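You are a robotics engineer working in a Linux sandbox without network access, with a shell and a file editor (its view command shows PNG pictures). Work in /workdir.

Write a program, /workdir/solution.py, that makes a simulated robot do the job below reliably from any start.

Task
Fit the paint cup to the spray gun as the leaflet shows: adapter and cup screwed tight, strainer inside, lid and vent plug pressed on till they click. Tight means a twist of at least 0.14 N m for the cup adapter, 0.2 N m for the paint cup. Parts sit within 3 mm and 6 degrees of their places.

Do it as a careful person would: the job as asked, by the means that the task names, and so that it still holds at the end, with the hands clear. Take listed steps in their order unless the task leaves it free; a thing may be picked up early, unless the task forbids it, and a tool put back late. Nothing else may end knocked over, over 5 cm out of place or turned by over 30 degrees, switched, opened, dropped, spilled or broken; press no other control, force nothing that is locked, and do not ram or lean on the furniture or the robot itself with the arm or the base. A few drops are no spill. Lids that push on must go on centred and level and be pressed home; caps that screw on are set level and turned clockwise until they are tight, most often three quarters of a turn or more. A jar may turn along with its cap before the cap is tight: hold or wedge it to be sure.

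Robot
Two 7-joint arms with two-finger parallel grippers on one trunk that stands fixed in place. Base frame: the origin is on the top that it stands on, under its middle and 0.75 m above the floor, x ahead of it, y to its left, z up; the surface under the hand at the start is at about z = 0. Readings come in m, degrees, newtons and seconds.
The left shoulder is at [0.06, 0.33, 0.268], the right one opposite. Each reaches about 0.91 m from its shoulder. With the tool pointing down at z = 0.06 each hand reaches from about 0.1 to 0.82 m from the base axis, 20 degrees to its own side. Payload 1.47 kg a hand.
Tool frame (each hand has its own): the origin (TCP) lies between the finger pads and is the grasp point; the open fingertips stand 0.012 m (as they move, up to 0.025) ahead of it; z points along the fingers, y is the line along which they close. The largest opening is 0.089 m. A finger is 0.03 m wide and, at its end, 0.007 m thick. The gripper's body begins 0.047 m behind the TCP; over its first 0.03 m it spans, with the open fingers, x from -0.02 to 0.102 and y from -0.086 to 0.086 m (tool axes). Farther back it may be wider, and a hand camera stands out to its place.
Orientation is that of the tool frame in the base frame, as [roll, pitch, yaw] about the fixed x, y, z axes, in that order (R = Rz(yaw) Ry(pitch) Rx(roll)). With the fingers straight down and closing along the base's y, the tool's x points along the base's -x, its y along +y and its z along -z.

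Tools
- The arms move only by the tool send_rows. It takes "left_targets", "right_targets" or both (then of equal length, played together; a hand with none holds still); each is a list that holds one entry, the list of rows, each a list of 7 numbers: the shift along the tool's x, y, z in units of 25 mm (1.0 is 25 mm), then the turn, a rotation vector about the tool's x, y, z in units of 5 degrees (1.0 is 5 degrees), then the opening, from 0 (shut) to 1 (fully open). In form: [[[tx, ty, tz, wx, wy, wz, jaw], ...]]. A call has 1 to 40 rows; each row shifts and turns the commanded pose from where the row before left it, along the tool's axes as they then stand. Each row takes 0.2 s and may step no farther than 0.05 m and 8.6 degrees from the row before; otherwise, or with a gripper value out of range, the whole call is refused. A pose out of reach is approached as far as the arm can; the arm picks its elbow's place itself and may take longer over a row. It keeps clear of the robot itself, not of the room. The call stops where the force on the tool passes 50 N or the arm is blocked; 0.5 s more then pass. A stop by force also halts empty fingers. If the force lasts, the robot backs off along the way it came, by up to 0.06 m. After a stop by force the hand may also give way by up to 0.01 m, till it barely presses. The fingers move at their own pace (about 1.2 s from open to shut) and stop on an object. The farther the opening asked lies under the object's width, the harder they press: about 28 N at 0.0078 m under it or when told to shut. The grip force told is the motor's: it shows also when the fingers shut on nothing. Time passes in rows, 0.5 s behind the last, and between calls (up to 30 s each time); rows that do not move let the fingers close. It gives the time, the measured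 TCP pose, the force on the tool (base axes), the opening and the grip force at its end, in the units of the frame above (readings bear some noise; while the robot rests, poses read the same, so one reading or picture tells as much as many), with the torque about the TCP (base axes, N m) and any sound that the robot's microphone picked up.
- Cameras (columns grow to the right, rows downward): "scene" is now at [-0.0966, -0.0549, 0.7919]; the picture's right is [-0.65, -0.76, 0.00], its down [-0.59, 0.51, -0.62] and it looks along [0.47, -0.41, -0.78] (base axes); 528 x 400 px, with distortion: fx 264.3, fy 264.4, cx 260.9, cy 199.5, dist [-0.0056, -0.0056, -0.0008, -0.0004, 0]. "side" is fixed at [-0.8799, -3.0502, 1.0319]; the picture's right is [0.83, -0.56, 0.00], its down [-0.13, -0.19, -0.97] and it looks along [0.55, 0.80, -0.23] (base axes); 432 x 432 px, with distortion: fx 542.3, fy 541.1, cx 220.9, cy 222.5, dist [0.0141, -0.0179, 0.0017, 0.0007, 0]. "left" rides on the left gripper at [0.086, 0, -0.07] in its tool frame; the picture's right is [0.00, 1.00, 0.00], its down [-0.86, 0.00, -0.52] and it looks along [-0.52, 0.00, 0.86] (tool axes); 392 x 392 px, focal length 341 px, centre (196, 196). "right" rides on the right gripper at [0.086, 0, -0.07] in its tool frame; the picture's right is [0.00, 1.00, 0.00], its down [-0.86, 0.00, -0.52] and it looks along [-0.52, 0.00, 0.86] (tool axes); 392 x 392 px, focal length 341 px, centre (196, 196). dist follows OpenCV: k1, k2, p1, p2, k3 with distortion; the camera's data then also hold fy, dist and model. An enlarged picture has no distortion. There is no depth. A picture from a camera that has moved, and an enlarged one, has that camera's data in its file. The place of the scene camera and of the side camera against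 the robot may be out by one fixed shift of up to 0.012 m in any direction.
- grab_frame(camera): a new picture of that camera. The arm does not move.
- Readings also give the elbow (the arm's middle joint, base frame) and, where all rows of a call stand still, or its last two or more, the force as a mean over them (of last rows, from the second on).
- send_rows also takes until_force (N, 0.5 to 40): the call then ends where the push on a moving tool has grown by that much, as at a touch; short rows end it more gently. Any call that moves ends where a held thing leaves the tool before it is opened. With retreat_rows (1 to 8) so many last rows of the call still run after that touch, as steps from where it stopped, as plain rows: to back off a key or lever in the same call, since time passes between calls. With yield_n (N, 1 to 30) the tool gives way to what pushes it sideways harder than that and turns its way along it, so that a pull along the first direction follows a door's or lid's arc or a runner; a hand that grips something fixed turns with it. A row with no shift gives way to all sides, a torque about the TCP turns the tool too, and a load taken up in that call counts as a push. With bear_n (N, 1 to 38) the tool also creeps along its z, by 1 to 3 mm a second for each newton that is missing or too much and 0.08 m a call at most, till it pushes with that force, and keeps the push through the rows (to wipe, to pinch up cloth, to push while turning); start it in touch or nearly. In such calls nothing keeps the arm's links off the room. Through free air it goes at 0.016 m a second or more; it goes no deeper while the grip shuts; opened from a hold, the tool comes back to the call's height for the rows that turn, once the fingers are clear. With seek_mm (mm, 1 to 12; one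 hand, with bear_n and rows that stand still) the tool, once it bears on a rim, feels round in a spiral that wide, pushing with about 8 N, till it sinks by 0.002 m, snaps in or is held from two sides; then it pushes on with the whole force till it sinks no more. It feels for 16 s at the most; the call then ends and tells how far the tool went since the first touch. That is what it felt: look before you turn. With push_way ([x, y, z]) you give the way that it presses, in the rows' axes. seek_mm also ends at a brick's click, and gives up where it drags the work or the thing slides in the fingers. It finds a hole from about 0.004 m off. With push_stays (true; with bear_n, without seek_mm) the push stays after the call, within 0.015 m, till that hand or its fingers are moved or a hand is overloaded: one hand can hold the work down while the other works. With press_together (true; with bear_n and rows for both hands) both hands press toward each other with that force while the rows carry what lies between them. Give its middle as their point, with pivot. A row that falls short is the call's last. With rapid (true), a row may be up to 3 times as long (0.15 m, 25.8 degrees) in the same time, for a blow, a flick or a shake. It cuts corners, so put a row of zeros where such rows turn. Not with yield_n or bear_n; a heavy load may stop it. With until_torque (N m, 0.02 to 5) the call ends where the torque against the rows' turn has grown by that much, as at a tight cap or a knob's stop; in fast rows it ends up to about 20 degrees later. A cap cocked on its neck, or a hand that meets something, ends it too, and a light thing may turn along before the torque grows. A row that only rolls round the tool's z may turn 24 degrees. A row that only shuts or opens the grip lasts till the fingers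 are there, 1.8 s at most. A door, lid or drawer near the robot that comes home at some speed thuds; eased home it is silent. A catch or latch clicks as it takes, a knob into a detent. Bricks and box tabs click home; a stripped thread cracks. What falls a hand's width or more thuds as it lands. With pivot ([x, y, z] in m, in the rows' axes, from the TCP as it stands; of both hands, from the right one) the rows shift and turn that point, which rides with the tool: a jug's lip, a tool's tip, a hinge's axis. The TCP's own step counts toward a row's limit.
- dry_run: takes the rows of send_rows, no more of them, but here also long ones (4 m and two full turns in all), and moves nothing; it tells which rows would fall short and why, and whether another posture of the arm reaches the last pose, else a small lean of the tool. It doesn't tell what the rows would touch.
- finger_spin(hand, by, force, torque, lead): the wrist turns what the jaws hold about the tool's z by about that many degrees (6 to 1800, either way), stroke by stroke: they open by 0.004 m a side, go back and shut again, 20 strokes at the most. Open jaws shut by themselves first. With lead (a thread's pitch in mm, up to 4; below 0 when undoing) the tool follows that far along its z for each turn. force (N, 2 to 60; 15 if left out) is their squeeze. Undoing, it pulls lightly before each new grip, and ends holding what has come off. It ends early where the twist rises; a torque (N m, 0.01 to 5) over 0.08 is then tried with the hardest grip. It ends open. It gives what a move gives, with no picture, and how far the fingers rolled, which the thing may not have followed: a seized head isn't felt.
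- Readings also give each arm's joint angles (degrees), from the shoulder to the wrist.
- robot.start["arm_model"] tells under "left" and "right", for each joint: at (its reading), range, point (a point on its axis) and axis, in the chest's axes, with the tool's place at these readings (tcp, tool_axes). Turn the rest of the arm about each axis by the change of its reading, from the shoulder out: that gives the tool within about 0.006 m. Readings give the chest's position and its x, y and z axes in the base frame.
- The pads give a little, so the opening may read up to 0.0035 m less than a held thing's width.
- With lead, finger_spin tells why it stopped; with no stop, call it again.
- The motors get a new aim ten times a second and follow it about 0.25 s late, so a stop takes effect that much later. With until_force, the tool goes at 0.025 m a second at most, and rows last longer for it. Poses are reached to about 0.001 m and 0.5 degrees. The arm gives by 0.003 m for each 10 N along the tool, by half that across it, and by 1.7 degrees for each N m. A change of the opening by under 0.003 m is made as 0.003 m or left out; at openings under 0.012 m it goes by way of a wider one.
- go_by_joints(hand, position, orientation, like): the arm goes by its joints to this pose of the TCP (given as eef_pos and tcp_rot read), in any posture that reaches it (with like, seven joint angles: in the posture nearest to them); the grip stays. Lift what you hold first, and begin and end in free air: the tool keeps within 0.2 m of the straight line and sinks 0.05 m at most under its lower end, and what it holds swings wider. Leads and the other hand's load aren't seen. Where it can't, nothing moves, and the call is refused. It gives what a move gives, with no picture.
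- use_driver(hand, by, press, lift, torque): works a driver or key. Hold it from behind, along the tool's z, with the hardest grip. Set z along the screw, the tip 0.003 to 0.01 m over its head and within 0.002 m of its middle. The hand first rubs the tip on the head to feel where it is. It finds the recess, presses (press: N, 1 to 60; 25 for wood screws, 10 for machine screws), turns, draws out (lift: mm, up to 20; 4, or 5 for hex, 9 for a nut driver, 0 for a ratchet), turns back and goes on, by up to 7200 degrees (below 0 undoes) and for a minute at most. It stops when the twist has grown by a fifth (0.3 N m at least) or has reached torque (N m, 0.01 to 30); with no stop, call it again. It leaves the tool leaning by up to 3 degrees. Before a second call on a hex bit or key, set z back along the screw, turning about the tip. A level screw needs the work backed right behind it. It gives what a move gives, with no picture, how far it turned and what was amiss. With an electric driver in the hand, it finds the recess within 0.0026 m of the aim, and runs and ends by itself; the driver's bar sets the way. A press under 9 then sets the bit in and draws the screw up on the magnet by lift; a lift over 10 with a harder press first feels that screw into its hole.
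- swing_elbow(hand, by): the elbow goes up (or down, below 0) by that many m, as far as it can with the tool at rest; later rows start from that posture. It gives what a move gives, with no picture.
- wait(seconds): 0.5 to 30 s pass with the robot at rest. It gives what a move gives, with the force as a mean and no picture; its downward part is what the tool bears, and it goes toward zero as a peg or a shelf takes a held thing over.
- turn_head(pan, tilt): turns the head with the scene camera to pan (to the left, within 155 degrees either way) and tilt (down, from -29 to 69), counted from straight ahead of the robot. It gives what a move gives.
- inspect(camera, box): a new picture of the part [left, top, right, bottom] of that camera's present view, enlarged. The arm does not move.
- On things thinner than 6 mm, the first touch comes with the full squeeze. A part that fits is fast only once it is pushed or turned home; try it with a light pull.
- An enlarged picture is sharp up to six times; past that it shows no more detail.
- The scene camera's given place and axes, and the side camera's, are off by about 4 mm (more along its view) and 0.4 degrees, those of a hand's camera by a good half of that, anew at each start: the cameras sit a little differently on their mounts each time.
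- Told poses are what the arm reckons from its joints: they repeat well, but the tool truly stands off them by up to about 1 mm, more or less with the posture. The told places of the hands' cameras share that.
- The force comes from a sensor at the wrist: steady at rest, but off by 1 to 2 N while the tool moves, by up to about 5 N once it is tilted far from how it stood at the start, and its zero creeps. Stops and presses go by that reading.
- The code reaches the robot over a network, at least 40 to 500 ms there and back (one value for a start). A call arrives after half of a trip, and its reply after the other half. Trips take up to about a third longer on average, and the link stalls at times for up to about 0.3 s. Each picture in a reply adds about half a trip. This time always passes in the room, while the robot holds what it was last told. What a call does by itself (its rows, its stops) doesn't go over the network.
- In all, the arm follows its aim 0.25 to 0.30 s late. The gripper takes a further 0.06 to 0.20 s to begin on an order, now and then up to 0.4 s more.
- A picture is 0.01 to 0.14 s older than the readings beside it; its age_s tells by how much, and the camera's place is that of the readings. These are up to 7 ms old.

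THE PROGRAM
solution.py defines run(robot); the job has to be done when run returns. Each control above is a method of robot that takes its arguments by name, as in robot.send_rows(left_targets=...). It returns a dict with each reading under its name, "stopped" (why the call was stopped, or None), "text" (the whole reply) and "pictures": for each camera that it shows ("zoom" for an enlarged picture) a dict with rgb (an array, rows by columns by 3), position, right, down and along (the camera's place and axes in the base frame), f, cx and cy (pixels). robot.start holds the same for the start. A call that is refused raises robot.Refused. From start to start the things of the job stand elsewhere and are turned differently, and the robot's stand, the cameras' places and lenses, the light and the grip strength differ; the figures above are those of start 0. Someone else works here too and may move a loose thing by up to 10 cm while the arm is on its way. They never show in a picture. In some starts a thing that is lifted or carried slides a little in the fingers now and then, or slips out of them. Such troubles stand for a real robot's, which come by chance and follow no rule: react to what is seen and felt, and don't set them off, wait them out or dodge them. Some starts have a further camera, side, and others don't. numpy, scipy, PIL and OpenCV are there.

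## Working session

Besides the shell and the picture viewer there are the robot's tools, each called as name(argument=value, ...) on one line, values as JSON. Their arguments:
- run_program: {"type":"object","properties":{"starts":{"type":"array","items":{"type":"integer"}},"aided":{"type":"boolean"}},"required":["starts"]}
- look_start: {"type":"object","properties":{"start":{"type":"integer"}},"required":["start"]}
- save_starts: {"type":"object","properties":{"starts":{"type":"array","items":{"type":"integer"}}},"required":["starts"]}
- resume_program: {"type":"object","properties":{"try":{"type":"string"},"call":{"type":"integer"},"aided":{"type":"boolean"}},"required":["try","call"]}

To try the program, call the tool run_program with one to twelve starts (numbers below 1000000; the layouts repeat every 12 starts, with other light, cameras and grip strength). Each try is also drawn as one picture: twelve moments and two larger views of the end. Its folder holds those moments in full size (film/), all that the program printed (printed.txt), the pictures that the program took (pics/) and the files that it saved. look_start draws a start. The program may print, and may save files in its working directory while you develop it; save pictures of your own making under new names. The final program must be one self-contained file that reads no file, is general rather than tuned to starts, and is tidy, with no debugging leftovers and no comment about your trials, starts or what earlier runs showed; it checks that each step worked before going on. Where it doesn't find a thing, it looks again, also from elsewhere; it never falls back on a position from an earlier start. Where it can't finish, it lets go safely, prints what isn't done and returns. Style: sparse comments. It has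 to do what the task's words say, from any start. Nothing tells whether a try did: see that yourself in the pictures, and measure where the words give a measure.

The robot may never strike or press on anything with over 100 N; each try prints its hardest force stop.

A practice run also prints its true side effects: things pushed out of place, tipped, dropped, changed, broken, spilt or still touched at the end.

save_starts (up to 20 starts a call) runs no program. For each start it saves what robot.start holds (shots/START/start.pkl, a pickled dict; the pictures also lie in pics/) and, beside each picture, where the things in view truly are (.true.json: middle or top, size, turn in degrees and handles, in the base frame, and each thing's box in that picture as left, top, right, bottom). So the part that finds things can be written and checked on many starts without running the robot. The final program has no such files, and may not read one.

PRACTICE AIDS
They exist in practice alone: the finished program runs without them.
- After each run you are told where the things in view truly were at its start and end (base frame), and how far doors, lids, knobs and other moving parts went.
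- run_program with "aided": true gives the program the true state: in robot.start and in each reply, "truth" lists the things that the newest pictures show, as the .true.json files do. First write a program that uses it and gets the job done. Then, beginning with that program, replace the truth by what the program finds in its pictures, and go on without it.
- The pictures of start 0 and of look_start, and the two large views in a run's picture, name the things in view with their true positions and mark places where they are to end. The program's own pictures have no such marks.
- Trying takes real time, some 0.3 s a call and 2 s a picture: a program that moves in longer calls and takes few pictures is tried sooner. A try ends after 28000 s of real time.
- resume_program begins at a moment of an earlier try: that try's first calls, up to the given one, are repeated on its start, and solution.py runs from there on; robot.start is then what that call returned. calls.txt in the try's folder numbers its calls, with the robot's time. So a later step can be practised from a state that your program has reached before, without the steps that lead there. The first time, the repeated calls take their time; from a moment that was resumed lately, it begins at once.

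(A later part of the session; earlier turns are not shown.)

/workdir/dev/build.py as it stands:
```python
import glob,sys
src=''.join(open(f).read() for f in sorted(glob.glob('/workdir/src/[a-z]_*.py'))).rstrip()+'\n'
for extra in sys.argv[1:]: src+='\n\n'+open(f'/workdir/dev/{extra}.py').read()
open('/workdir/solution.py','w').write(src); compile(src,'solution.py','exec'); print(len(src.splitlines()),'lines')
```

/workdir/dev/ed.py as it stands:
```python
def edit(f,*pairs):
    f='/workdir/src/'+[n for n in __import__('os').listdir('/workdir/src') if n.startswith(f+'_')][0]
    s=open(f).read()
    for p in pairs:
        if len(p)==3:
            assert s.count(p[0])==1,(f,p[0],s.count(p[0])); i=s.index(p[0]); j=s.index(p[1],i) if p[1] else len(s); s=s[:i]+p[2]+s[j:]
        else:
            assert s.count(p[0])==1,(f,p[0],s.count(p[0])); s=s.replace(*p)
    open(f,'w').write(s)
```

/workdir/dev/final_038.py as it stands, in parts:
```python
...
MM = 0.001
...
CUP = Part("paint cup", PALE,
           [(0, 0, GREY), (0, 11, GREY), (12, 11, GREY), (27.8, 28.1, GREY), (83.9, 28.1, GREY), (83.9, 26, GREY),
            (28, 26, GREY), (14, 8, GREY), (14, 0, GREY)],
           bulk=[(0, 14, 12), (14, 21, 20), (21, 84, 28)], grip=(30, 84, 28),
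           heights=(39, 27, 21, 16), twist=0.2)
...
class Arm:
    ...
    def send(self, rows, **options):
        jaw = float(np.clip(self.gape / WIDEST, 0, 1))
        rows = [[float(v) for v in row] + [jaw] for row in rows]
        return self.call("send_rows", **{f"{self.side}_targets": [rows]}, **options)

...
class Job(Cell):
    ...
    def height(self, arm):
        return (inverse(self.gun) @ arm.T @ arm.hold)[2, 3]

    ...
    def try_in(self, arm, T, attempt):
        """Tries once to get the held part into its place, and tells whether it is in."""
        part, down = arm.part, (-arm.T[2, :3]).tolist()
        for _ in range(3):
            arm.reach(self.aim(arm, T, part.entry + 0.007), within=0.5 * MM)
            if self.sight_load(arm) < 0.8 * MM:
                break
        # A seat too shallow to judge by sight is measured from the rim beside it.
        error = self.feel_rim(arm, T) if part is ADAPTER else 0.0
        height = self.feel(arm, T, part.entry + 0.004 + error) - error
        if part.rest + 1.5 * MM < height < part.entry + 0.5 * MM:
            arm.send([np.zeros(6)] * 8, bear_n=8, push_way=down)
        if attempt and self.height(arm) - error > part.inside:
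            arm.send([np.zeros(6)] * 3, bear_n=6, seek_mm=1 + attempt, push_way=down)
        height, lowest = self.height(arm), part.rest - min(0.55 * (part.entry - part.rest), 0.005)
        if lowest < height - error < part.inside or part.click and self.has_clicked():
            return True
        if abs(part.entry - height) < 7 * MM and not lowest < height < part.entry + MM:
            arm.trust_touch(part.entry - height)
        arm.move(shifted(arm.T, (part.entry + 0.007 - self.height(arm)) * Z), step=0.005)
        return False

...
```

resume_program(try="038_start70", call=479, aided=true)

```text
start 70: the program ran to its end; ended at 912 s after 2 calls; force stops 0; side effects: none; picture: runs/040_start70/film.png
truly, at the start (base frame, m): spray gun middle [0.18, -0.06, 0.098], turned -90.0 degrees; paint strainer middle [0.082, 0.106, 0.006], turned -12.0 degrees; cup adapter middle [0.037, -0.139, 0.017], turned -164.0 degrees; paint cup middle [0.225, -0.307, 0.028], turned -96.0 degrees; cup lid middle [0.087, -0.23, 0.014], turned 149.0 degrees; vent plug middle [0.101, -0.032, 0.016], turned -78.0 degrees; spray gun leaflet middle [0.548, -0.05, 0.133], turned -90.0 degrees; purple tape roll middle [0.411, -0.232, 0.023], turned 90.0 degrees; desk calendar middle [0.465, 0.295, 0.064], turned 94.0 degrees
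truly, at the end (base frame, m): spray gun middle [0.181, -0.06, 0.098], turned -90.0 degrees; cup adapter middle [0.181, -0.045, 0.185], turned 55.0 degrees; paint cup middle [0.165, -0.024, 0.24], turned 101.0 degrees; cup lid middle [0.086, -0.23, 0.014], turned 149.0 degrees; vent plug middle [0.101, -0.032, 0.016], turned -132.0 degrees; spray gun board middle [0.15, -0.07, 0.015], turned -90.0 degrees; purple tape roll middle [0.411, -0.232, 0.023], turned 90.0 degrees; spray gun leaflet middle [0.548, -0.05, 0.133], turned -90.0 degrees; webcam middle [0.251, 0.308, 0.044], turned 90.0 degrees
{'left_eef_pos': [-0.1272, 0.2213, 0.9712], 'left_joint angles': [146.5, -35.2, 0.1, 65.0, 4.0, 55.1, -19.5], 'right_eef_pos': [0.1896, -0.0529, 0.3103], 'right_tcp_rot': [-179.3, -59.9, 134.5], 'right_opening': 0.0664, 'right_joint angles': [30.9, -30.2, -6.1, 145.9, 51.9, 91.4, -120.7]} None None
right paint cup [0.165, -0.024, 0.24] 38
scene paint cup [0.165, -0.024, 0.24] 38
```

resume_program(try="038_start70", call=484, aided=true)

```text
start 70: the program ran to its end; ended at 923 s after 2 calls; force stops 0; side effects: none; picture: runs/041_start70/film.png
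truly, at the start (base frame, m): spray gun middle [0.18, -0.06, 0.098], turned -90.0 degrees; paint strainer middle [0.082, 0.106, 0.006], turned -12.0 degrees; cup adapter middle [0.037, -0.139, 0.017], turned -164.0 degrees; paint cup middle [0.225, -0.307, 0.028], turned -96.0 degrees; cup lid middle [0.087, -0.23, 0.014], turned 149.0 degrees; vent plug middle [0.101, -0.032, 0.016], turned -78.0 degrees; spray gun leaflet middle [0.548, -0.05, 0.133], turned -90.0 degrees; purple tape roll middle [0.411, -0.232, 0.023], turned 90.0 degrees; desk calendar middle [0.465, 0.295, 0.064], turned 94.0 degrees
truly, at the end (base frame, m): spray gun middle [0.181, -0.06, 0.098], turned -90.0 degrees; cup adapter middle [0.181, -0.045, 0.185], turned 55.0 degrees; paint cup middle [0.165, -0.024, 0.24], turned 101.0 degrees; cup lid middle [0.086, -0.23, 0.014], turned 149.0 degrees; vent plug middle [0.101, -0.032, 0.016], turned -132.0 degrees; spray gun board middle [0.15, -0.07, 0.015], turned -90.0 degrees; purple tape roll middle [0.411, -0.232, 0.023], turned 90.0 degrees; spray gun leaflet middle [0.548, -0.05, 0.133], turned -90.0 degrees
{'left_eef_pos': [-0.1272, 0.2213, 0.9712], 'left_joint angles': [146.5, -35.2, 0.1, 65.0, 4.0, 55.1, -19.5], 'right_eef_pos': [0.1809, -0.045, 0.343], 'right_tcp_rot': [179.9, 0.2, -59.9], 'right_opening': 0.0664, 'right_joint angles': [33.4, -36.7, 23.3, 127.4, 13.9, 87.1, 111.6]} None None
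right paint cup [0.165, -0.024, 0.24] 38
scene paint cup [0.165, -0.024, 0.24] 38
```

resume_program(try="038_start70", call=476, aided=true)

```text
start 70: the program ran to its end; ended at 908 s after 2 calls; force stops 0; side effects: none; picture: runs/042_start70/film.png
truly, at the start (base frame, m): spray gun middle [0.18, -0.06, 0.098], turned -90.0 degrees; paint strainer middle [0.082, 0.106, 0.006], turned -12.0 degrees; cup adapter middle [0.037, -0.139, 0.017], turned -164.0 degrees; paint cup middle [0.225, -0.307, 0.028], turned -96.0 degrees; cup lid middle [0.087, -0.23, 0.014], turned 149.0 degrees; vent plug middle [0.101, -0.032, 0.016], turned -78.0 degrees; spray gun leaflet middle [0.548, -0.05, 0.133], turned -90.0 degrees; purple tape roll middle [0.411, -0.232, 0.023], turned 90.0 degrees; desk calendar middle [0.465, 0.295, 0.064], turned 94.0 degrees
truly, at the end (base frame, m): spray gun middle [0.181, -0.06, 0.098], turned -90.0 degrees; cup adapter middle [0.181, -0.045, 0.185], turned 55.0 degrees; paint cup middle [0.165, -0.024, 0.24], turned 101.0 degrees; cup lid middle [0.086, -0.23, 0.014], turned 149.0 degrees; vent plug middle [0.101, -0.032, 0.016], turned -132.0 degrees; spray gun board middle [0.15, -0.07, 0.015], turned -90.0 degrees; purple tape roll middle [0.411, -0.232, 0.023], turned 90.0 degrees; spray gun leaflet middle [0.548, -0.05, 0.133], turned -90.0 degrees; webcam middle [0.251, 0.308, 0.044], turned 90.0 degrees
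{'left_eef_pos': [-0.1272, 0.2213, 0.9712], 'left_joint angles': [146.5, -35.2, 0.1, 65.0, 4.0, 55.1, -19.5], 'right_eef_pos': [0.1896, -0.053, 0.244], 'right_tcp_rot': [-179.1, -60.1, 134.5], 'right_opening': 0.0664, 'right_joint angles': [31.2, -24.3, -5.7, 151.7, 53.1, 84.6, -130.1]} None None
right paint cup [0.165, -0.024, 0.24] 38
scene paint cup [0.165, -0.024, 0.24] 38
```

```bash
cd /workdir && cat src/f_plan.py
```

```text
# ---------------------------------------------------------------- planning

Visit = collections.namedtuple("Visit", "cost arm T way length q")
Grasp = collections.namedtuple("Grasp", "cost lean hold gape pick goals")
RANDOM = np.random.default_rng(1)


def hand_room(blocks, poses, balls):
    return room(blocks, apply_all(poses, balls[0]), balls[1])


def tightness(gap):
    return np.where(gap > 0.3 * MM, 1.2 * (1 - ramp(gap, 0, 3 * MM)) ** 2 + 0.3 * (1 - ramp(gap, 0, 0.012)), np.inf)


def postures(arm, poses, blocks, balls, tries, with_hand=False, origin=None):
    """Free postures that reach any of the tool poses, the best first: costs, postures and which pose."""
    origin = arm.q if origin is None else origin
    chain, which = arm.chain, np.tile(np.arange(len(poses)), tries)
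    seeds = RANDOM.uniform([-2.6, -1.2, -2, 0.5, -2, -0.5, -3], [2.6, 1.2, 2, 3, 2, 2.5, 3], (len(which), 7))
    near = max(len(poses), len(which) // 5)
    seeds[:near] = origin + RANDOM.normal(0, 0.2, (near, 7))
    q, reached = chain.solve(seeds, poses[which], 30)
    q, which = q[reached], which[reached]
    if not len(q):
        return np.zeros(0), q, which
    slack = np.minimum(q - chain.limits[:, 0], chain.limits[:, 1] - q)
    gap, agility = chain.gap(q, blocks, balls, with_hand), chain.agility(q)
    cost = ((0.25 if origin is arm.q and not arm.part else 0.7) * np.linalg.norm((q - origin) * chain.LEVERS, axis=1)
            + ((1 - ramp(slack, 0, 0.45)) ** 2).sum(1) + 0.4 * (q[:, 5] < 0)
            + 0.8 * (1 - ramp(gap, 0, 0.04)) + 1 - ramp(agility, 0.02, 0.09)
            + 0.6 * (1 - ramp(chain.forward(q)[1][:, 3, 2], 0.25, 0.5)))
    order = np.argsort(cost)
    order = order[((gap > 2 * MM) & (agility > Chain.STIFF))[order]]
    return cost[order], q[order], which[order]


def backed(T, way, length):
    """A tool pose drawn back along a way; at first the pads keep to their planes, to clear what is between them."""
    return shifted(T, way * length - T[:3, 1] * (T[:3, 1] @ way) * min(length, 0.015))


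def ways_out(T):
    ways = [unit(Z - T[:3, 2]), Z] + [T[:3, :3] @ turn(Y, a) @ -Z for a in (0, -25, 25, -50, 50)]
    ways += [turn(heading(a), 20) @ ways[0] for a in range(0, 360, 60)]
    return [way for way in ways if way[2] > 0.3]


def plan_visit(arm, T, ways, blocks, gape, load, least=0.06, origin=None):
    """How to come to a tool pose from free space along one of the ways, or None."""
    near, lengths = blocks + arm.chain.berth, np.arange(0, 0.25, 0.01)
    bare, laden, coarse = hand_balls(gape, True), hand_balls(gape, True, load), hand_balls(gape, False, load)
    if hand_room(near, T, bare) < 0.3 * MM:
        return None
    options = list(zip(*postures(arm, T[None], blocks, coarse, 40, origin=origin)))[:4]
    for way in ways if options else []:
        path = np.array([backed(T, way, length) for length in lengths])
        spare = np.where(lengths > least - MM, np.minimum(hand_room(near, path, coarse), 0.012), 0)
        if spare.max() < 3 * MM or hand_room(near, path[1], bare) < 0.3 * MM:
            continue
        path = path[:spare.argmax() + 1]
        gaps = np.minimum.accumulate(np.append([hand_room(near, path[2], bare)] * 3, hand_room(near, path[3:], laden)))
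        end = (spare[:len(path)] * (gaps > MM)).argmax()
        if spare[end] < 3 * MM:
            continue
        path, gap = path[:end + 1], gaps[end]
        for cost, q, _ in options:
            along, reached = arm.chain.solve([q] * len(path), path, 14)
            own = arm.chain.gap(along, blocks, coarse, with_hand=False).min()
            if reached.all() and own > 0 and arm.chain.agility(along).min() > 0.8 * Chain.STIFF:
                cost += 0.5 * float(tightness(gap)) + 0.8 * (2 - ramp(own, 0, 0.03) - ramp(spare[end], 0, 0.012))
                return Visit(cost + lengths[end], arm, T, way, lengths[end], along[-1])
    return None


def holds(part, lean):
    """Costs and poses, in tool axes, of a part between the pads with its top leaning towards the camera."""
    tip, axes, length = tip_of(part.width), turn(Y, 180 - lean), np.ptp(part.grip)
    pitch, heights = max(2 * MM, length / 9), np.linspace(*part.grip, 13)
    across, deep = np.arange(0, 0.016 + length / 2, 1.4 * pitch), np.arange(0, 0.022 + length / 2, pitch)
    places = np.array([(x, 0, tip - depth) for x in np.union1d(across, -across)
                       for depth in np.union1d(deep, -deep) + 0.5 * MM])
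    places -= axes[:, 2] * part.grip.mean()
    if lean == 0:
        places = places[np.abs(places[:, 0]) < 0.1 * MM]
    line = places[:, None] + heights[:, None] * axes[:, 2]
    inside = np.minimum(0.016 - np.abs(line[..., 0]), np.minimum(tip - line[..., 2], line[..., 2] - tip + 0.039))
    firm = ramp(inside, 0, 4 * MM + part.width / 12).mean(1) * length / min(length, 0.025)
    cost = 2.5 * (1 - ramp(firm, 0, 0.85)) ** 2 + 0.1 * (1 - ramp(inside.max(1), 0, 0.012))
    cost += 3 * np.linalg.norm(places + axes[:, 2] * part.shape.middle[2] - (tip - 0.012) * Z, axis=1)
    poses = np.array([pose(place, axes) for place in places])
    usable = (firm > 0.28) & (room(hand_blocks(part.width)[1], apply_all(poses, part.skin)) > 5 * MM)
    return cost[usable], poses[usable]


def spun(P, spins=range(0, 360, 15)):
    """A part's pose turned about its own axis, counted from where its y is level."""
    axis = P[:3, 2]
    y = unit(np.cross(Z, axis)) if abs(axis[2]) < 0.9999 else Y - axis * axis[1]
    return np.array([pose(P[:3, 3], np.array([np.cross(y, axis), y, axis]).T @ turn(Z, spin)) for spin in spins])


@functools.lru_cache(maxsize=None)
def stroke_balls(shut, gape):
    """The wrist and the hand, finely, both shut on a part and open round it."""
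    wrist = np.outer(Chain.BEHIND, -Z), Chain.RADII[-2:] + 5 * MM
    return [np.concatenate(rows) for rows in zip(hand_balls(shut, True), hand_balls(gape, True), wrist)]


class Clearance:
    """What tightness costs at many tool poses, at the least: the points nearest at one pose are tried at all."""

    def __init__(self, blocks, poses, balls):
        self.blocks, self.poses, (self.points, self.radii) = blocks, poses, balls
        self.gaps = np.where(poses[..., 2, 2] < 0.3, 0.012, -1.0)
        self.cost, self.exact = tightness(self.gaps), set()

    def sharpen(self, index):
        """Makes the cost at one pose exact, and tells whether that was still to do."""
        if index in self.exact:
            return False
        self.exact.add(index)
        points, left = apply(self.poses[index], self.points), self.gaps > 0
        for block in self.blocks:
            gaps = block.distance(points) - self.radii
            k = gaps.argmin()
            if gaps[k] < self.gaps[index] - 1e-6:
                nearest = self.poses[left, :3] @ np.append(self.points[k], 1)
                self.gaps[left] = np.minimum(self.gaps[left], block.distance(nearest) - self.radii[k])
        self.cost[left] = tightness(self.gaps[left])
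        return True


def plan_put(arm, part, hold, goals, blocks, gape, least=0.06, origin=None):
    """The best visit that brings a held part to one of the goals, or None."""
    poses = goals @ inverse(hold)
    cost = tightness(hand_room(blocks + arm.chain.berth, poses, stroke_balls(part.width, gape)))
    cost += 0.5 * (1 - ramp(hand_room(blocks, poses, hand_balls(gape, False)), -0.01, 0.03))
    cost[poses[:, 2, 2] > 0.3] = np.inf
    best = None
    for k in np.argsort(cost + RANDOM.uniform(0, 0.05, len(cost))):
        if cost[k] + 0.6 >= (best.cost if best else np.inf):
            break
        visit = plan_visit(arm, poses[k], [Z], blocks, gape, apply(hold, part.skin), least, origin)
        if visit and (not best or visit.cost + cost[k] < best.cost):
            best = visit._replace(cost=visit.cost + cost[k])
    return best


def plan_vantage(arm, T, q, ring, blocks):
    """A posture near the tool pose T, turned alike, whose camera sees the ring past the hand's load; or None."""
    side, eye = T[:3, 1], CAMERA[:3, 3]
    shifts = np.array([up * Z + ahead * np.cross(side, Z) + aside * side for up in (0, 0.015, 0.035, 0.06)
                       for ahead in np.linspace(-0.14, 0.14, 15) for aside in (0, -0.04, 0.04)])
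    rays = unit(apply(inverse(T), ring - shifts[:, None]) - eye)
    screens = hand_blocks(arm.opening)[0] + placed(arm.part.blocks, arm.hold)
    seen = rays @ CAMERA[:3, :3]
    shown = ((np.min([block.entry(eye, rays, 2 * MM) for block in screens], 0) > 1)
             & (np.abs(seen[..., :2]).max(-1) < 0.5 * seen[..., 2]) & (rays @ T[2, :3] < -0.42)).mean(1)
    order = np.argsort(np.linalg.norm(shifts, axis=1) - 0.1 * shown)
    for shift in shifts[order[shown[order] > 0.45][:10]]:
        path = np.array([shifted(T, shift * share) for share in np.linspace(0, 1, 8)])
        along, reached = arm.chain.solve([q] * len(path), path, 16)
        if (reached.all() and arm.chain.agility(along).min() > Chain.STIFF
                and (arm.chain.gap(along, blocks, arm.balls()) > np.linspace(-0.006, 0.008, 8)).all()):
            return along[-1]
    return None


def grips(part, P, goals, blocks, leans):
    """Yields (cost, lean, spin, hold, tool pose) for a part at P, the cheapest first, one for each lean and spin."""
    spins = np.arange(0, 360, 10)
    table = [(cost + leans[lean], lean, hold) for lean in leans for cost, hold in zip(*holds(part, lean))]
    cost, lean, hold = (np.array(column) for column in zip(*table))
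    tools = np.linalg.inv(hold)
    pick = Clearance(blocks, spun(P, spins)[:, None] @ tools, stroke_balls(part.width, part.width + 0.007))
    put = Clearance(blocks, goals[:, None] @ tools, stroke_balls(part.width, part.width + 0.01))
    cost = cost + 0.5 * np.arccos(np.clip(-pick.poses[..., 2, 2], -1, 1)) ** 2
    while True:
        total = cost + pick.cost + put.cost.min(0)
        s, h = np.unravel_index(total.argmin(), total.shape)
        if np.isinf(total[s, h]):
            return
        if not (pick.sharpen((s, h)) or put.sharpen((put.cost[:, h].argmin(), h))):
            yield total[s, h] - put.cost[:, h].min(), lean[h], spins[s], hold[h], pick.poses[s, h]
            cost[s, lean == lean[h]] = np.inf


def plan_grasp(part, P, goals, blocks, obstacles, leans, is_seated, penalty):
    """The cheapest way to take a part at P to one of the goals, or None. Obstacles are given for each arm."""
    best, puts = None, collections.defaultdict(lambda: 0.7)
    for count, (floor, lean, spin, hold, T) in enumerate(grips(part, P, goals, blocks, leans)):
        if count > 250 or best and (floor + 1.7 > best.cost or count > 60):
            break
        wide = min(part.width + 0.014, WIDEST)
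        gape = wide if hand_room(blocks, T, hand_balls(wide, True)) > 2 * MM else part.width + 0.007
        ways = [Z] if is_seated else ways_out(T)
        for arm, near in obstacles.items():
            cost = floor + penalty(arm, lean, spin) + 0.2 * (gape < wide)
            limit = best.cost if best else np.inf
            if cost + 0.7 + puts[arm, lean] >= limit:
                continue
            pick = plan_visit(arm, T, ways, near, gape, apply(hold, part.skin))
            if pick and cost + pick.cost + puts[arm, lean] < limit:
                put = plan_put(arm, part, hold, goals, near, part.width + 0.01, origin=pick.q)
                puts[arm, lean] = put.cost - 0.3 if put else np.inf
                if put and cost + pick.cost + put.cost < limit:
                    best = Grasp(cost + pick.cost + put.cost, (lean, spin), hold, gape, pick, goals)
    return best


def any_grip(part, P, blocks, choice):
    """The cost, tool pose, way out and gape of a grip from any side.

    The choice is three angles of the tool, two shifts of the pads in mm, and two angles of the way.
    """
    axes = Rotation.from_euler("ZXY", choice[:3], degrees=True).as_matrix() @ DOWN
    centre = apply(P, part.grip.mean() * Z)
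    points = (apply(P, part.shape.rings[:, :3]) - centre) @ axes
    low, high = points[:, 1].min(), points[:, 1].max()
    gape, tip = np.ceil((high - low) / MM + 5) * MM, tip_of(high - low)
    origin = np.array([choice[3] * MM, (low + high) / 2, choice[4] * MM - tip])
    touches = np.array([points[np.abs(points[:, 1] - end) < 0.7 * MM].mean(0) for end in (low, high)]) - origin
    T, way = pose(centre + axes @ origin, axes), axes @ turn(X, choice[5]) @ turn(Y, choice[6]) @ -Z
    balls, radii = stroke_balls(part.width, min(gape, WIDEST))
    path = np.array([backed(T, way, length) for length in (0.015, 0.04, 0.07, 0.11, 0.16)])
    behind = radii > MM
    gaps = [0.015 - np.abs(touches[:, 0]).max(), tip - 0.5 * MM - touches[:, 2].max(), WIDEST + MM - gape,
            2 * hand_room(blocks, T, (balls[~behind], radii[~behind])) - MM, 0.05 * (way[2] - 0.3),
            hand_room(blocks, T, (balls[behind], radii[behind])) / 2,
            *(hand_room(blocks, path, (balls[::-5], radii[::-5])) - [2 * MM, 3 * MM, 4 * MM, 6 * MM, 0.012]) / 2]
    return np.exp(-np.array(gaps) / (1.5 * MM)).sum(), T, way, gape


def plan_rescue(part, P, mounts, rests, blocks, obstacles, penalty):
    """A way to get a part out of a tight place with any grip at all, to be mounted or laid down; or None."""
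    def slimmed(some):
        return [block.grown(-1.5 * MM) if block.T[2, 3] > 0.04 else block for block in some]

    blocks, P, grasps = slimmed(blocks), spun(P, [0])[0], []
    limit = np.array([360, 20, 65, 14, 12, 30, 60])
    choices = sorted(RANDOM.uniform(-1, 1, (300, 7)) * [180, 5, 60, 10, 1, 5, 20] + [0, 0, 0, 0, 4, 0, 0],
                     key=lambda choice: any_grip(part, P, blocks, choice)[0])
    for choice in choices[:20]:
        best = any_grip(part, P, blocks, choice)
        for size in np.geomspace(1.5, 0.25, 250):
            change = size * RANDOM.normal(0, [8, 4, 8, 4, 1.5, 6, 12]) * (RANDOM.random(7) < 0.5)
            other = np.clip(choice + change, -limit, limit)
            found = any_grip(part, P, blocks, other)
            if found[0] < best[0]:
                choice, best = other, found
        cost, T, way, gape = best
        hold, lean = inverse(T) @ P, (choice[2], choice[0])
        for arm, near in obstacles.items() if cost < 4 else ():
            pick = plan_visit(arm, T, [way] + ways_out(T), slimmed(near), gape, apply(hold, part.skin))
            for goals in (rests, mounts)[:1 + int(abs(hold[1, 2]) < 0.07)] if pick else ():
                if plan_put(arm, part, hold, goals, near, gape):
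                    grasps.append(Grasp(2 * cost + pick.cost + penalty(arm, *lean), lean, hold, gape, pick, goals))
                    break
        if len(grasps) > 3:
            break
    return min(grasps, key=lambda grasp: grasp.cost, default=None)


def plan_push(part, P, shifts, blocks, obstacles):
    """A visit of the shut fingers from which they can push the part by one of the shifts, and that shift; or None."""
    rim, own = apply(P, part.shape.rings[:, :3]), placed(part.blocks, P)
    angles = list(itertools.product(range(0, 360, 20), range(-45, 46, 15), range(-75, 61, 15)))
    axes = Rotation.from_euler("ZXY", angles, degrees=True).as_matrix() @ DOWN
    fingers = surface(hand_blocks(0)[0][::3], 3 * MM) @ axes.transpose(0, 2, 1)
    (points, radii), lowest = stroke_balls(0, 0), fingers[..., 2].min(1)
    for slope, shift, depth in itertools.product((0.3, 0.6), shifts, np.ptp(rim[:, 2]) * np.array([0.7, 0.4])):
        frame = np.array([unit(shift), np.cross(Z, unit(shift)), Z]).T
        upper, (ahead, aside, up) = rim[rim[:, 2] > rim[:, 2].max() - depth] @ frame, (fingers @ frame).T
        ahead = np.where(up < lowest + depth, ahead, -1)
        overhang = (ahead.max(0) - np.where(up < lowest + 0.3 * depth, ahead, -1).max(0)) / (0.7 * depth)
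        front = np.ma.array(aside, mask=ahead < ahead.max(0) - 3 * MM)
        contact = [upper[:, 0].min() - 4 * MM, upper[:, 1].mean(), upper[:, 2].max() - depth]
        places = (contact - np.array([ahead.max(0), front.mean(0), lowest]).T) @ frame.T
        cost = axes[:, 2, 2] + 2 * overhang - np.minimum(np.array(front.ptp(0)) / 0.02, 1)
        paths = np.array([[pose(place + share * shift, R) for share in (0, 0.5, 1)] for place, R in zip(places, axes)])
        paths, cost = paths[overhang < slope], cost[overhang < slope]
        for every in (-61, -5):
            gaps = hand_room(blocks, paths, (points[::every], radii[::every])).min(1)
            paths, cost, gaps = paths[gaps > MM], cost[gaps > MM], gaps[gaps > MM]
        for path in paths[np.argsort(cost + tightness(gaps) + RANDOM.uniform(0, 0.1, len(cost)))[:8]]:
            for arm, near in obstacles.items() if hand_room(blocks, path, (points, radii)).min() > MM else ():
                visit = plan_visit(arm, path[0], ways_out(path[0]), near + own, 0, np.zeros((0, 3)))
                if visit:
                    along, reached = arm.chain.solve([visit.q] * len(path), path, 20)
                    if reached.all() and arm.chain.gap(along, near, hand_balls(0, False), False).min() > 0:
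                        return visit, shift
    return None
```

```bash
cd /workdir && cat > solution.py <<'E'
import numpy as np
from scipy.spatial.transform import Rotation
def run(robot):
    def look(tag):
        r=robot.grab_frame(camera="scene")
        print(tag,[(t["name"],t["centre"],t["tilt"],t["yaw"]) for t in r.get("truth") or [] if t["name"] in("paint cup","cup adapter","paint strainer","spray gun")])
    s=robot.start
    R=Rotation.from_euler("xyz",s["right_tcp_rot"],degrees=True).as_matrix()
    r=robot.send_rows(right_targets=[[[0,0,0,0,0,0,0]]*3],bear_n=6,seek_mm=2,push_way=(-R[2]).tolist())
    print(' | '.join(l for l in r['text'].split('\n') if not l.startswith(('left_','chest','head'))))
    look("held")
    r=robot.send_rows(right_targets=[[[0,0,0,0,0,0,0.066/0.0887]]])
    look("open")
E
```

```text
(no output)
```

resume_program(try="038_start70", call=475, aided=true)

```text
start 70: the program ran to its end; ended at 916 s after 4 calls; force stops 0; side effects: none; picture: runs/043_start70/film.png
truly, at the start (base frame, m): spray gun middle [0.18, -0.06, 0.098], turned -90.0 degrees; paint strainer middle [0.082, 0.106, 0.006], turned -12.0 degrees; cup adapter middle [0.037, -0.139, 0.017], turned -164.0 degrees; paint cup middle [0.225, -0.307, 0.028], turned -96.0 degrees; cup lid middle [0.087, -0.23, 0.014], turned 149.0 degrees; vent plug middle [0.101, -0.032, 0.016], turned -78.0 degrees; spray gun leaflet middle [0.548, -0.05, 0.133], turned -90.0 degrees; purple tape roll middle [0.411, -0.232, 0.023], turned 90.0 degrees; desk calendar middle [0.465, 0.295, 0.064], turned 94.0 degrees
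truly, at the end (base frame, m): spray gun middle [0.18, -0.06, 0.098], turned -90.0 degrees; paint strainer middle [0.181, -0.045, 0.199], turned -26.0 degrees; cup adapter middle [0.18, -0.045, 0.185], turned 52.0 degrees; paint cup middle [0.18, -0.045, 0.239], turned 89.0 degrees; cup lid middle [0.086, -0.231, 0.014], turned 149.0 degrees; vent plug middle [0.101, -0.032, 0.016], turned -132.0 degrees; spray gun board middle [0.15, -0.07, 0.015], turned -90.0 degrees; purple tape roll middle [0.411, -0.232, 0.023], turned 90.0 degrees; spray gun leaflet middle [0.548, -0.05, 0.133], turned -90.0 degrees; webcam middle [0.251, 0.308, 0.044], turned 90.0 degrees
time: 913.1 | right_eef_pos: [0.1876, -0.0536, 0.2395] | right_tcp_rot: [-179.7, -60.0, 134.1] | right_ft_force: [0.6, 4.1, -0.6] | right_mean force: [0.37, -0.14, 5.45] | right_torque: [-0.19, -0.1, -0.14] | right_opening: 0.054 | right_grasp_force: 27.5 | right_joint angles: [31.1, -25.1, -5.5, 153.1, 53.7, 83.5, -130.3] | right_elbow: [-0.0029, -0.3741, 0.5551] | right joints allow a turn about the tool's z of: [310.0, -50.0] | the right tool went since the first touch: [-0.0022, -0.0007, -0.0043] | stopped in row 3 (right hand): it sank and bears again, or is held from two sides; the commanded pose is now the measured one
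held [('spray gun', [0.18, -0.06, 0.098], 0, -90.0), ('paint strainer', [0.181, -0.045, 0.199], 0, -26.0), ('cup adapter', [0.18, -0.045, 0.185], 0, 52.0), ('paint cup', [0.18, -0.045, 0.239], 0, 89.0)]
open [('spray gun', [0.18, -0.06, 0.098], 0, -90.0), ('paint strainer', [0.181, -0.045, 0.199], 0, -26.0), ('cup adapter', [0.18, -0.045, 0.185], 0, 52.0), ('paint cup', [0.18, -0.045, 0.239], 0, 89.0)]
```

```bash
cd /workdir && python - <<'E'
exec(open('dev/ed.py').read())
edit('i',('''        if attempt and self.height(arm) - error > part.inside:
            arm.send([np.zeros(6)] * 3, bear_n=6, seek_mm=1 + attempt, push_way=down)
''','''        # The cup may tip over if it is let go on the adapter's rim.
        on_rim = part is CUP and part.rest + 2.2 * MM < self.height(arm) < part.inside
        if on_rim or attempt and self.height(arm) - error > part.inside:
            arm.send([np.zeros(6)] * 3, bear_n=6, seek_mm=max(1 + attempt, 2), push_way=down)
'''))
E
python dev/build.py && diff dev/final_038.py solution.py
```

```text
2021 lines
1869,1870c1869,1872
<         if attempt and self.height(arm) - error > part.inside:
<             arm.send([np.zeros(6)] * 3, bear_n=6, seek_mm=1 + attempt, push_way=down)
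---
>         # The cup may tip over if it is let go on the adapter's rim.
>         on_rim = part is CUP and part.rest + 2.2 * MM < self.height(arm) < part.inside
>         if on_rim or attempt and self.height(arm) - error > part.inside:
>             arm.send([np.zeros(6)] * 3, bear_n=6, seek_mm=max(1 + attempt, 2), push_way=down)
```

run_program(starts=[72,73,74,75,76,77,78,79,80,81,82,83], aided=false)

```text
start 72: the program ran to its end; ended at 867 s after 463 calls; force stops 0; side effects: none; picture: runs/044_start72/film.png
truly, at the start (base frame, m): spray gun middle [0.27, -0.294, 0.098], turned -93.0 degrees; paint strainer middle [0.34, -0.196, 0.017], turned -16.0 degrees; cup adapter middle [0.192, -0.206, 0.021], turned 1.0 degrees; paint cup middle [0.289, -0.428, 0.05], turned -93.0 degrees; cup lid middle [0.211, -0.429, 0.016], turned 168.0 degrees; vent plug middle [0.176, -0.248, 0.02], turned -93.0 degrees; desk calendar middle [0.565, 0.095, 0.064], turned 94.0 degrees; webcam middle [0.351, 0.108, 0.044], turned 90.0 degrees; purple tape roll middle [0.511, -0.432, 0.023], turned 90.0 degrees; spray gun leaflet middle [0.648, -0.25, 0.133], turned -90.0 degrees; spray gun board middle [0.239, -0.302, 0.015], turned -93.0 degrees; computer mouse middle [0.465, 0.27, 0.019], turned 170.0 degrees; portable hard drive middle [0.29, 0.24, 0.011], turned 98.0 degrees
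truly, at the end (base frame, m): spray gun middle [0.27, -0.293, 0.098], turned -93.0 degrees; paint strainer middle [0.271, -0.279, 0.199], turned -61.0 degrees; cup adapter middle [0.271, -0.278, 0.185], turned 33.0 degrees; paint cup middle [0.271, -0.278, 0.234], turned 132.0 degrees; cup lid middle [0.271, -0.278, 0.275], turned 138.0 degrees; vent plug middle [0.271, -0.278, 0.285], turned -72.0 degrees
Looking again: the cup adapter is not where it was.
The adapter, strainer, cup, lid and vent plug are fitted.

start 73: the program ran to its end; ended at 1077 s after 559 calls; force stops 0; side effects: none; picture: runs/044_start73/film.png
truly, at the start (base frame, m): spray gun middle [0.299, -0.278, 0.098], turned -93.0 degrees; cup adapter middle [0.262, -0.102, 0.013], turned 51.0 degrees; paint cup middle [0.318, -0.413, 0.05], turned -93.0 degrees; cup lid middle [0.188, -0.433, 0.013], turned 64.0 degrees; purple tape roll middle [0.511, -0.432, 0.023], turned 90.0 degrees; webcam middle [0.351, 0.108, 0.044], turned 90.0 degrees; desk calendar middle [0.565, 0.095, 0.064], turned 94.0 degrees; spray gun board middle [0.269, -0.287, 0.015], turned -93.0 degrees; spray gun leaflet middle [0.649, -0.262, 0.133], turned -90.0 degrees; portable hard drive middle [0.29, 0.24, 0.011], turned 98.0 degrees
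truly, at the end (base frame, m): spray gun middle [0.3, -0.278, 0.098], turned -93.0 degrees; paint strainer middle [0.3, -0.264, 0.199], turned -101.0 degrees; cup adapter middle [0.3, -0.263, 0.185], turned 17.0 degrees; paint cup middle [0.3, -0.263, 0.234], turned -176.0 degrees; cup lid middle [0.301, -0.263, 0.275], turned 130.0 degrees; vent plug middle [0.407, 0.053, 0.01], turned 15.0 degrees
truly, parts that move: computer monitor power button slides from 0 (shut) to 4 (open) mm: -0 at the start, -0 to -0 on the way, -0 at the end
Looking again: the vent plug slipped out of the hand.
Looking again: the vent plug cannot be taken where it lies.
Looking again: the vent plug cannot be taken where it lies.
Looking again: the vent plug cannot be taken where it lies.
Looking again: the vent plug cannot be taken where it lies.
Stopped, as the vent plug cannot be taken where it lies. Not fitted: vent plug.

start 74: the program ran to its end; ended at 967 s after 477 calls; force stops 0; side effects: none; picture: runs/044_start74/film.png
truly, at the start (base frame, m): spray gun middle [0.308, -0.3, 0.098], turned -89.0 degrees; cup adapter middle [0.285, -0.195, 0.021], turned 10.0 degrees; paint cup middle [0.336, -0.432, 0.05], turned -89.0 degrees; cup lid middle [0.197, -0.406, 0.016], turned 116.0 degrees; webcam middle [0.351, 0.108, 0.044], turned 90.0 degrees; desk calendar middle [0.565, 0.095, 0.064], turned 94.0 degrees; spray gun leaflet middle [0.648, -0.25, 0.133], turned -90.0 degrees; spray gun board middle [0.278, -0.31, 0.015], turned -89.0 degrees
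truly, at the end (base frame, m): spray gun middle [0.308, -0.299, 0.098], turned -89.0 degrees; cup adapter middle [0.308, -0.284, 0.185], turned 108.0 degrees; paint cup middle [0.308, -0.284, 0.234], turned 145.0 degrees; cup lid middle [0.308, -0.284, 0.275], turned 120.0 degrees; vent plug middle [0.308, -0.284, 0.285], turned 101.0 degrees
The adapter, strainer, cup, lid and vent plug are fitted.

start 75: the program ran to its end; ended at 830 s after 471 calls; force stops 0; side effects: none; picture: runs/044_start75/film.png
truly, at the start (base frame, m): spray gun middle [0.349, -0.299, 0.098], turned -177.0 degrees; paint strainer middle [0.218, -0.215, 0.025], turned 3.0 degrees; cup adapter middle [0.345, -0.211, 0.021], turned -64.0 degrees; paint cup middle [0.325, -0.419, 0.05], turned -94.0 degrees; vent plug middle [0.293, -0.179, 0.016], turned 96.0 degrees; webcam middle [0.351, 0.108, 0.044], turned 90.0 degrees; purple tape roll middle [0.511, -0.432, 0.023], turned 90.0 degrees; desk calendar middle [0.565, 0.095, 0.064], turned 94.0 degrees
truly, at the end (base frame, m): spray gun middle [0.35, -0.297, 0.098], turned -179.0 degrees; cup adapter middle [0.365, -0.296, 0.185], turned 177.0 degrees; paint cup middle [0.365, -0.296, 0.234], turned 83.0 degrees; cup lid middle [0.365, -0.296, 0.275], turned -29.0 degrees; vent plug middle [0.365, -0.296, 0.285], turned 100.0 degrees
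Looking again: the cup adapter is not where it was.
The adapter, strainer, cup, lid and vent plug are fitted.

start 76: the program ran to its end; ended at 1066 s after 520 calls; force stops 0; side effects: none; picture: runs/044_start76/film.png
truly, at the start (base frame, m): spray gun middle [0.331, -0.289, 0.098], turned -98.0 degrees; paint strainer middle [0.223, -0.234, 0.025], turned 41.0 degrees; cup adapter middle [0.283, -0.171, 0.021], turned 147.0 degrees; paint cup middle [0.283, -0.433, 0.036], turned -92.0 degrees; cup lid middle [0.181, -0.376, 0.016], turned -34.0 degrees; vent plug middle [0.196, -0.312, 0.016], turned -48.0 degrees; webcam middle [0.351, 0.108, 0.044], turned 90.0 degrees
truly, at the end (base frame, m): spray gun middle [0.332, -0.289, 0.098], turned -98.0 degrees; cup adapter middle [0.334, -0.274, 0.185], turned 77.0 degrees; paint cup middle [0.334, -0.274, 0.234], turned -96.0 degrees; cup lid middle [0.334, -0.274, 0.275], turned 116.0 degrees; vent plug middle [0.334, -0.274, 0.285], turned 49.0 degrees
Looking again: the paint cup is not where it was.
The adapter, strainer, cup, lid and vent plug are fitted.

start 77: the program ran to its end; ended at 894 s after 510 calls; force stops 0; side effects: none; picture: runs/044_start77/film.png
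truly, at the start (base frame, m): spray gun middle [0.331, -0.27, 0.098], turned 106.0 degrees; paint strainer middle [0.175, -0.324, 0.025], turned -132.0 degrees; cup adapter middle [0.242, -0.086, 0.012], turned 109.0 degrees; paint cup middle [0.303, -0.577, 0.028], turned 92.0 degrees; vent plug middle [0.247, -0.148, 0.015], turned 128.0 degrees; desk calendar middle [0.565, 0.095, 0.064], turned 94.0 degrees; webcam middle [0.351, 0.108, 0.044], turned 90.0 degrees; spray gun leaflet middle [0.648, -0.25, 0.133], turned -90.0 degrees; computer monitor power button middle [0.491, 0.303, 0.084], slid to -0.0 (shut 0.0, open 0.004); computer mouse middle [0.465, 0.27, 0.019], turned 170.0 degrees; portable hard drive middle [0.29, 0.24, 0.011], turned 98.0 degrees
truly, at the end (base frame, m): spray gun middle [0.33, -0.27, 0.098], turned 105.0 degrees; cup adapter middle [0.334, -0.284, 0.185], turned 36.0 degrees; paint cup middle [0.334, -0.284, 0.234], turned 11.0 degrees; cup lid middle [0.334, -0.284, 0.275], turned 68.0 degrees; vent plug middle [0.334, -0.284, 0.285], turned 122.0 degrees
truly, parts that move: computer monitor power button slides from 0 (shut) to 4 (open) mm: -0 at the start, -0 to -0 on the way, -0 at the end
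Looking again: the cup adapter does not get tight.
The adapter, strainer, cup, lid and vent plug are fitted.

start 78: the program ran to its end; ended at 861 s after 429 calls; force stops 0; side effects: none; picture: runs/044_start78/film.png
truly, at the start (base frame, m): spray gun middle [0.326, -0.292, 0.098], turned 150.0 degrees; paint strainer middle [0.249, -0.163, 0.025], turned -134.0 degrees; cup adapter middle [0.3, -0.183, 0.027], turned -86.0 degrees; paint cup middle [0.34, -0.574, 0.028], turned 95.0 degrees; cup lid middle [0.183, -0.409, 0.016], turned -149.0 degrees; vent plug middle [0.194, -0.268, 0.02], turned -86.0 degrees; desk calendar middle [0.565, 0.095, 0.064], turned 94.0 degrees; webcam middle [0.351, 0.108, 0.044], turned 90.0 degrees; spray gun leaflet middle [0.648, -0.25, 0.133], turned -90.0 degrees; computer monitor power button middle [0.491, 0.303, 0.084], slid to -0.0 (shut 0.0, open 0.004); computer mouse middle [0.465, 0.27, 0.019], turned 170.0 degrees; purple tape roll middle [0.511, -0.432, 0.023], turned 90.0 degrees; portable hard drive middle [0.29, 0.24, 0.011], turned 98.0 degrees; spray gun board middle [0.263, -0.314, 0.015], turned -86.0 degrees
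truly, at the end (base frame, m): spray gun middle [0.331, -0.293, 0.098], turned 155.0 degrees; cup adapter middle [0.344, -0.299, 0.185], turned 163.0 degrees; paint cup middle [0.344, -0.299, 0.234], turned 162.0 degrees; cup lid middle [0.344, -0.299, 0.275], turned 103.0 degrees; vent plug middle [0.344, -0.299, 0.285], turned -52.0 degrees
truly, parts that move: computer monitor power button slides from 0 (shut) to 4 (open) mm: -0 at the start, -0 to -0 on the way, -0 at the end
Looking again: the paint cup does not sit right.
The adapter, strainer, cup, lid and vent plug are fitted.

start 79: the program ran to its end; ended at 848 s after 542 calls; force stops 0; side effects: none; picture: runs/044_start79/film.png
truly, at the start (base frame, m): spray gun middle [0.312, -0.261, 0.098], turned 52.0 degrees; cup adapter middle [0.188, -0.27, 0.021], turned -6.0 degrees; paint cup middle [0.328, -0.397, 0.05], turned -81.0 degrees; cup lid middle [0.21, -0.416, 0.016], turned 91.0 degrees; purple tape roll middle [0.511, -0.432, 0.023], turned 90.0 degrees; webcam middle [0.351, 0.108, 0.044], turned 90.0 degrees; desk calendar middle [0.565, 0.095, 0.064], turned 94.0 degrees; spray gun board middle [0.253, -0.285, 0.015], turned -81.0 degrees; spray gun leaflet middle [0.648, -0.25, 0.133], turned -90.0 degrees
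truly, at the end (base frame, m): spray gun middle [0.314, -0.261, 0.098], turned 50.0 degrees; paint strainer middle [0.304, -0.272, 0.199], turned -3.0 degrees; cup adapter middle [0.305, -0.272, 0.185], turned 163.0 degrees; paint cup middle [0.305, -0.272, 0.234], turned 41.0 degrees; cup lid middle [0.305, -0.272, 0.275], turned -53.0 degrees; vent plug middle [0.305, -0.272, 0.285], turned 11.0 degrees
The adapter, strainer, cup, lid and vent plug are fitted.

start 80: the program ran to its end; ended at 936 s after 579 calls; force stops 0; side effects: none; picture: runs/044_start80/film.png
truly, at the start (base frame, m): spray gun middle [0.2, -0.011, 0.098], turned -92.0 degrees; paint strainer middle [0.18, 0.097, 0.025], turned -1.0 degrees; cup adapter middle [0.296, 0.126, 0.013], turned -11.0 degrees; paint cup middle [0.184, -0.246, 0.028], turned -94.0 degrees; cup lid middle [0.114, -0.17, 0.016], turned 93.0 degrees; vent plug middle [0.124, -0.032, 0.016], turned -118.0 degrees; purple tape roll middle [0.461, -0.182, 0.023], turned 90.0 degrees; spray gun leaflet middle [0.598, 0.0, 0.133], turned -90.0 degrees; webcam middle [0.301, 0.358, 0.044], turned 90.0 degrees; desk calendar middle [0.515, 0.345, 0.064], turned 94.0 degrees; spray gun board middle [0.17, -0.02, 0.015], turned -92.0 degrees
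truly, at the end (base frame, m): spray gun middle [0.2, -0.011, 0.098], turned -92.0 degrees; cup adapter middle [0.201, 0.004, 0.185], turned -149.0 degrees; paint cup middle [0.201, 0.004, 0.234], turned -88.0 degrees; cup lid middle [0.201, 0.004, 0.275], turned 0.0 degrees; vent plug middle [0.201, 0.004, 0.285], turned -161.0 degrees
truly, parts that move: computer monitor power button slides from 0 (shut) to 4 (open) mm: -0 at the start, -0 to -0 on the way, -0 at the end
Looking again: the cup lid slipped out of the hand.
Looking again: the vent plug is not where it was.
The adapter, strainer, cup, lid and vent plug are fitted.

start 81: the program ran to its end; ended at 1234 s after 703 calls; force stops 0; side effects: none; picture: runs/044_start81/film.png
truly, at the start (base frame, m): spray gun middle [0.275, -0.286, 0.098], turned -97.0 degrees; cup adapter middle [0.187, -0.302, 0.021], turned -103.0 degrees; paint cup middle [0.285, -0.421, 0.05], turned -97.0 degrees; cup lid middle [0.187, -0.427, 0.016], turned -110.0 degrees; vent plug middle [0.202, -0.211, 0.016], turned 41.0 degrees; desk calendar middle [0.565, 0.095, 0.064], turned 94.0 degrees; webcam middle [0.351, 0.108, 0.044], turned 90.0 degrees; spray gun leaflet middle [0.648, -0.25, 0.133], turned -90.0 degrees; computer mouse middle [0.465, 0.27, 0.019], turned 170.0 degrees
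truly, at the end (base frame, m): spray gun middle [0.275, -0.284, 0.098], turned -97.0 degrees; paint strainer middle [0.276, -0.27, 0.199], turned 48.0 degrees; cup adapter middle [0.277, -0.27, 0.185], turned 170.0 degrees; paint cup middle [0.277, -0.27, 0.234], turned -20.0 degrees; cup lid middle [0.277, -0.27, 0.275], turned -40.0 degrees; vent plug middle [0.277, -0.27, 0.285], turned 101.0 degrees
Looking again: the cup adapter is not where it was.
The adapter, strainer, cup, lid and vent plug are fitted.

start 82: the program ran to its end; ended at 1087 s after 684 calls; force stops 0; side effects: none; picture: runs/044_start82/film.png
truly, at the start (base frame, m): spray gun middle [0.18, -0.06, 0.098], turned -90.0 degrees; paint strainer middle [0.082, 0.106, 0.006], turned -12.0 degrees; cup adapter middle [0.037, -0.139, 0.017], turned -164.0 degrees; paint cup middle [0.225, -0.307, 0.028], turned -96.0 degrees; cup lid middle [0.087, -0.23, 0.014], turned 149.0 degrees; spray gun leaflet middle [0.548, -0.05, 0.133], turned -90.0 degrees; purple tape roll middle [0.411, -0.232, 0.023], turned 90.0 degrees; desk calendar middle [0.465, 0.295, 0.064], turned 94.0 degrees
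truly, at the end (base frame, m): spray gun middle [0.181, -0.061, 0.098], turned -93.0 degrees; paint strainer middle [0.183, -0.046, 0.199], turned -15.0 degrees; paint cup middle [0.182, -0.046, 0.234], turned 85.0 degrees; cup lid middle [0.182, -0.046, 0.275], turned 155.0 degrees; vent plug middle [0.182, -0.046, 0.285], turned -72.0 degrees
truly, parts that move: computer monitor power button slides from 0 (shut) to 4 (open) mm: -0 at the start, -0 to -0 on the way, -0 at the end
The adapter, strainer, cup, lid and vent plug are fitted.

start 83: the program ran to its end; ended at 993 s after 578 calls; force stops 0; side effects: none; picture: runs/044_start83/film.png
truly, at the start (base frame, m): spray gun middle [0.291, -0.228, 0.098], turned -147.0 degrees; cup adapter middle [0.163, -0.175, 0.021], turned 113.0 degrees; paint cup middle [0.367, -0.497, 0.028], turned -69.0 degrees; cup lid middle [0.212, -0.411, 0.016], turned -96.0 degrees; webcam middle [0.351, 0.108, 0.044], turned 90.0 degrees; desk calendar middle [0.565, 0.095, 0.064], turned 94.0 degrees; spray gun leaflet middle [0.648, -0.25, 0.133], turned -90.0 degrees; spray gun board middle [0.225, -0.275, 0.015], turned -85.0 degrees; portable hard drive middle [0.29, 0.24, 0.011], turned 98.0 degrees; computer monitor power button middle [0.491, 0.303, 0.084], slid to -0.0 (shut 0.0, open 0.004); computer mouse middle [0.465, 0.27, 0.019], turned 170.0 degrees
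truly, at the end (base frame, m): spray gun middle [0.291, -0.229, 0.098], turned -148.0 degrees; paint strainer middle [0.304, -0.221, 0.199], turned -104.0 degrees; cup adapter middle [0.304, -0.221, 0.185], turned 75.0 degrees; paint cup middle [0.304, -0.221, 0.234], turned 77.0 degrees; cup lid middle [0.304, -0.221, 0.275], turned 130.0 degrees; vent plug middle [0.304, -0.221, 0.285], turned -58.0 degrees
truly, parts that move: computer monitor power button slides from 0 (shut) to 4 (open) mm: -0 at the start, -0 to -0 on the way, -0 at the end
The adapter, strainer, cup, lid and vent plug are fitted.
```

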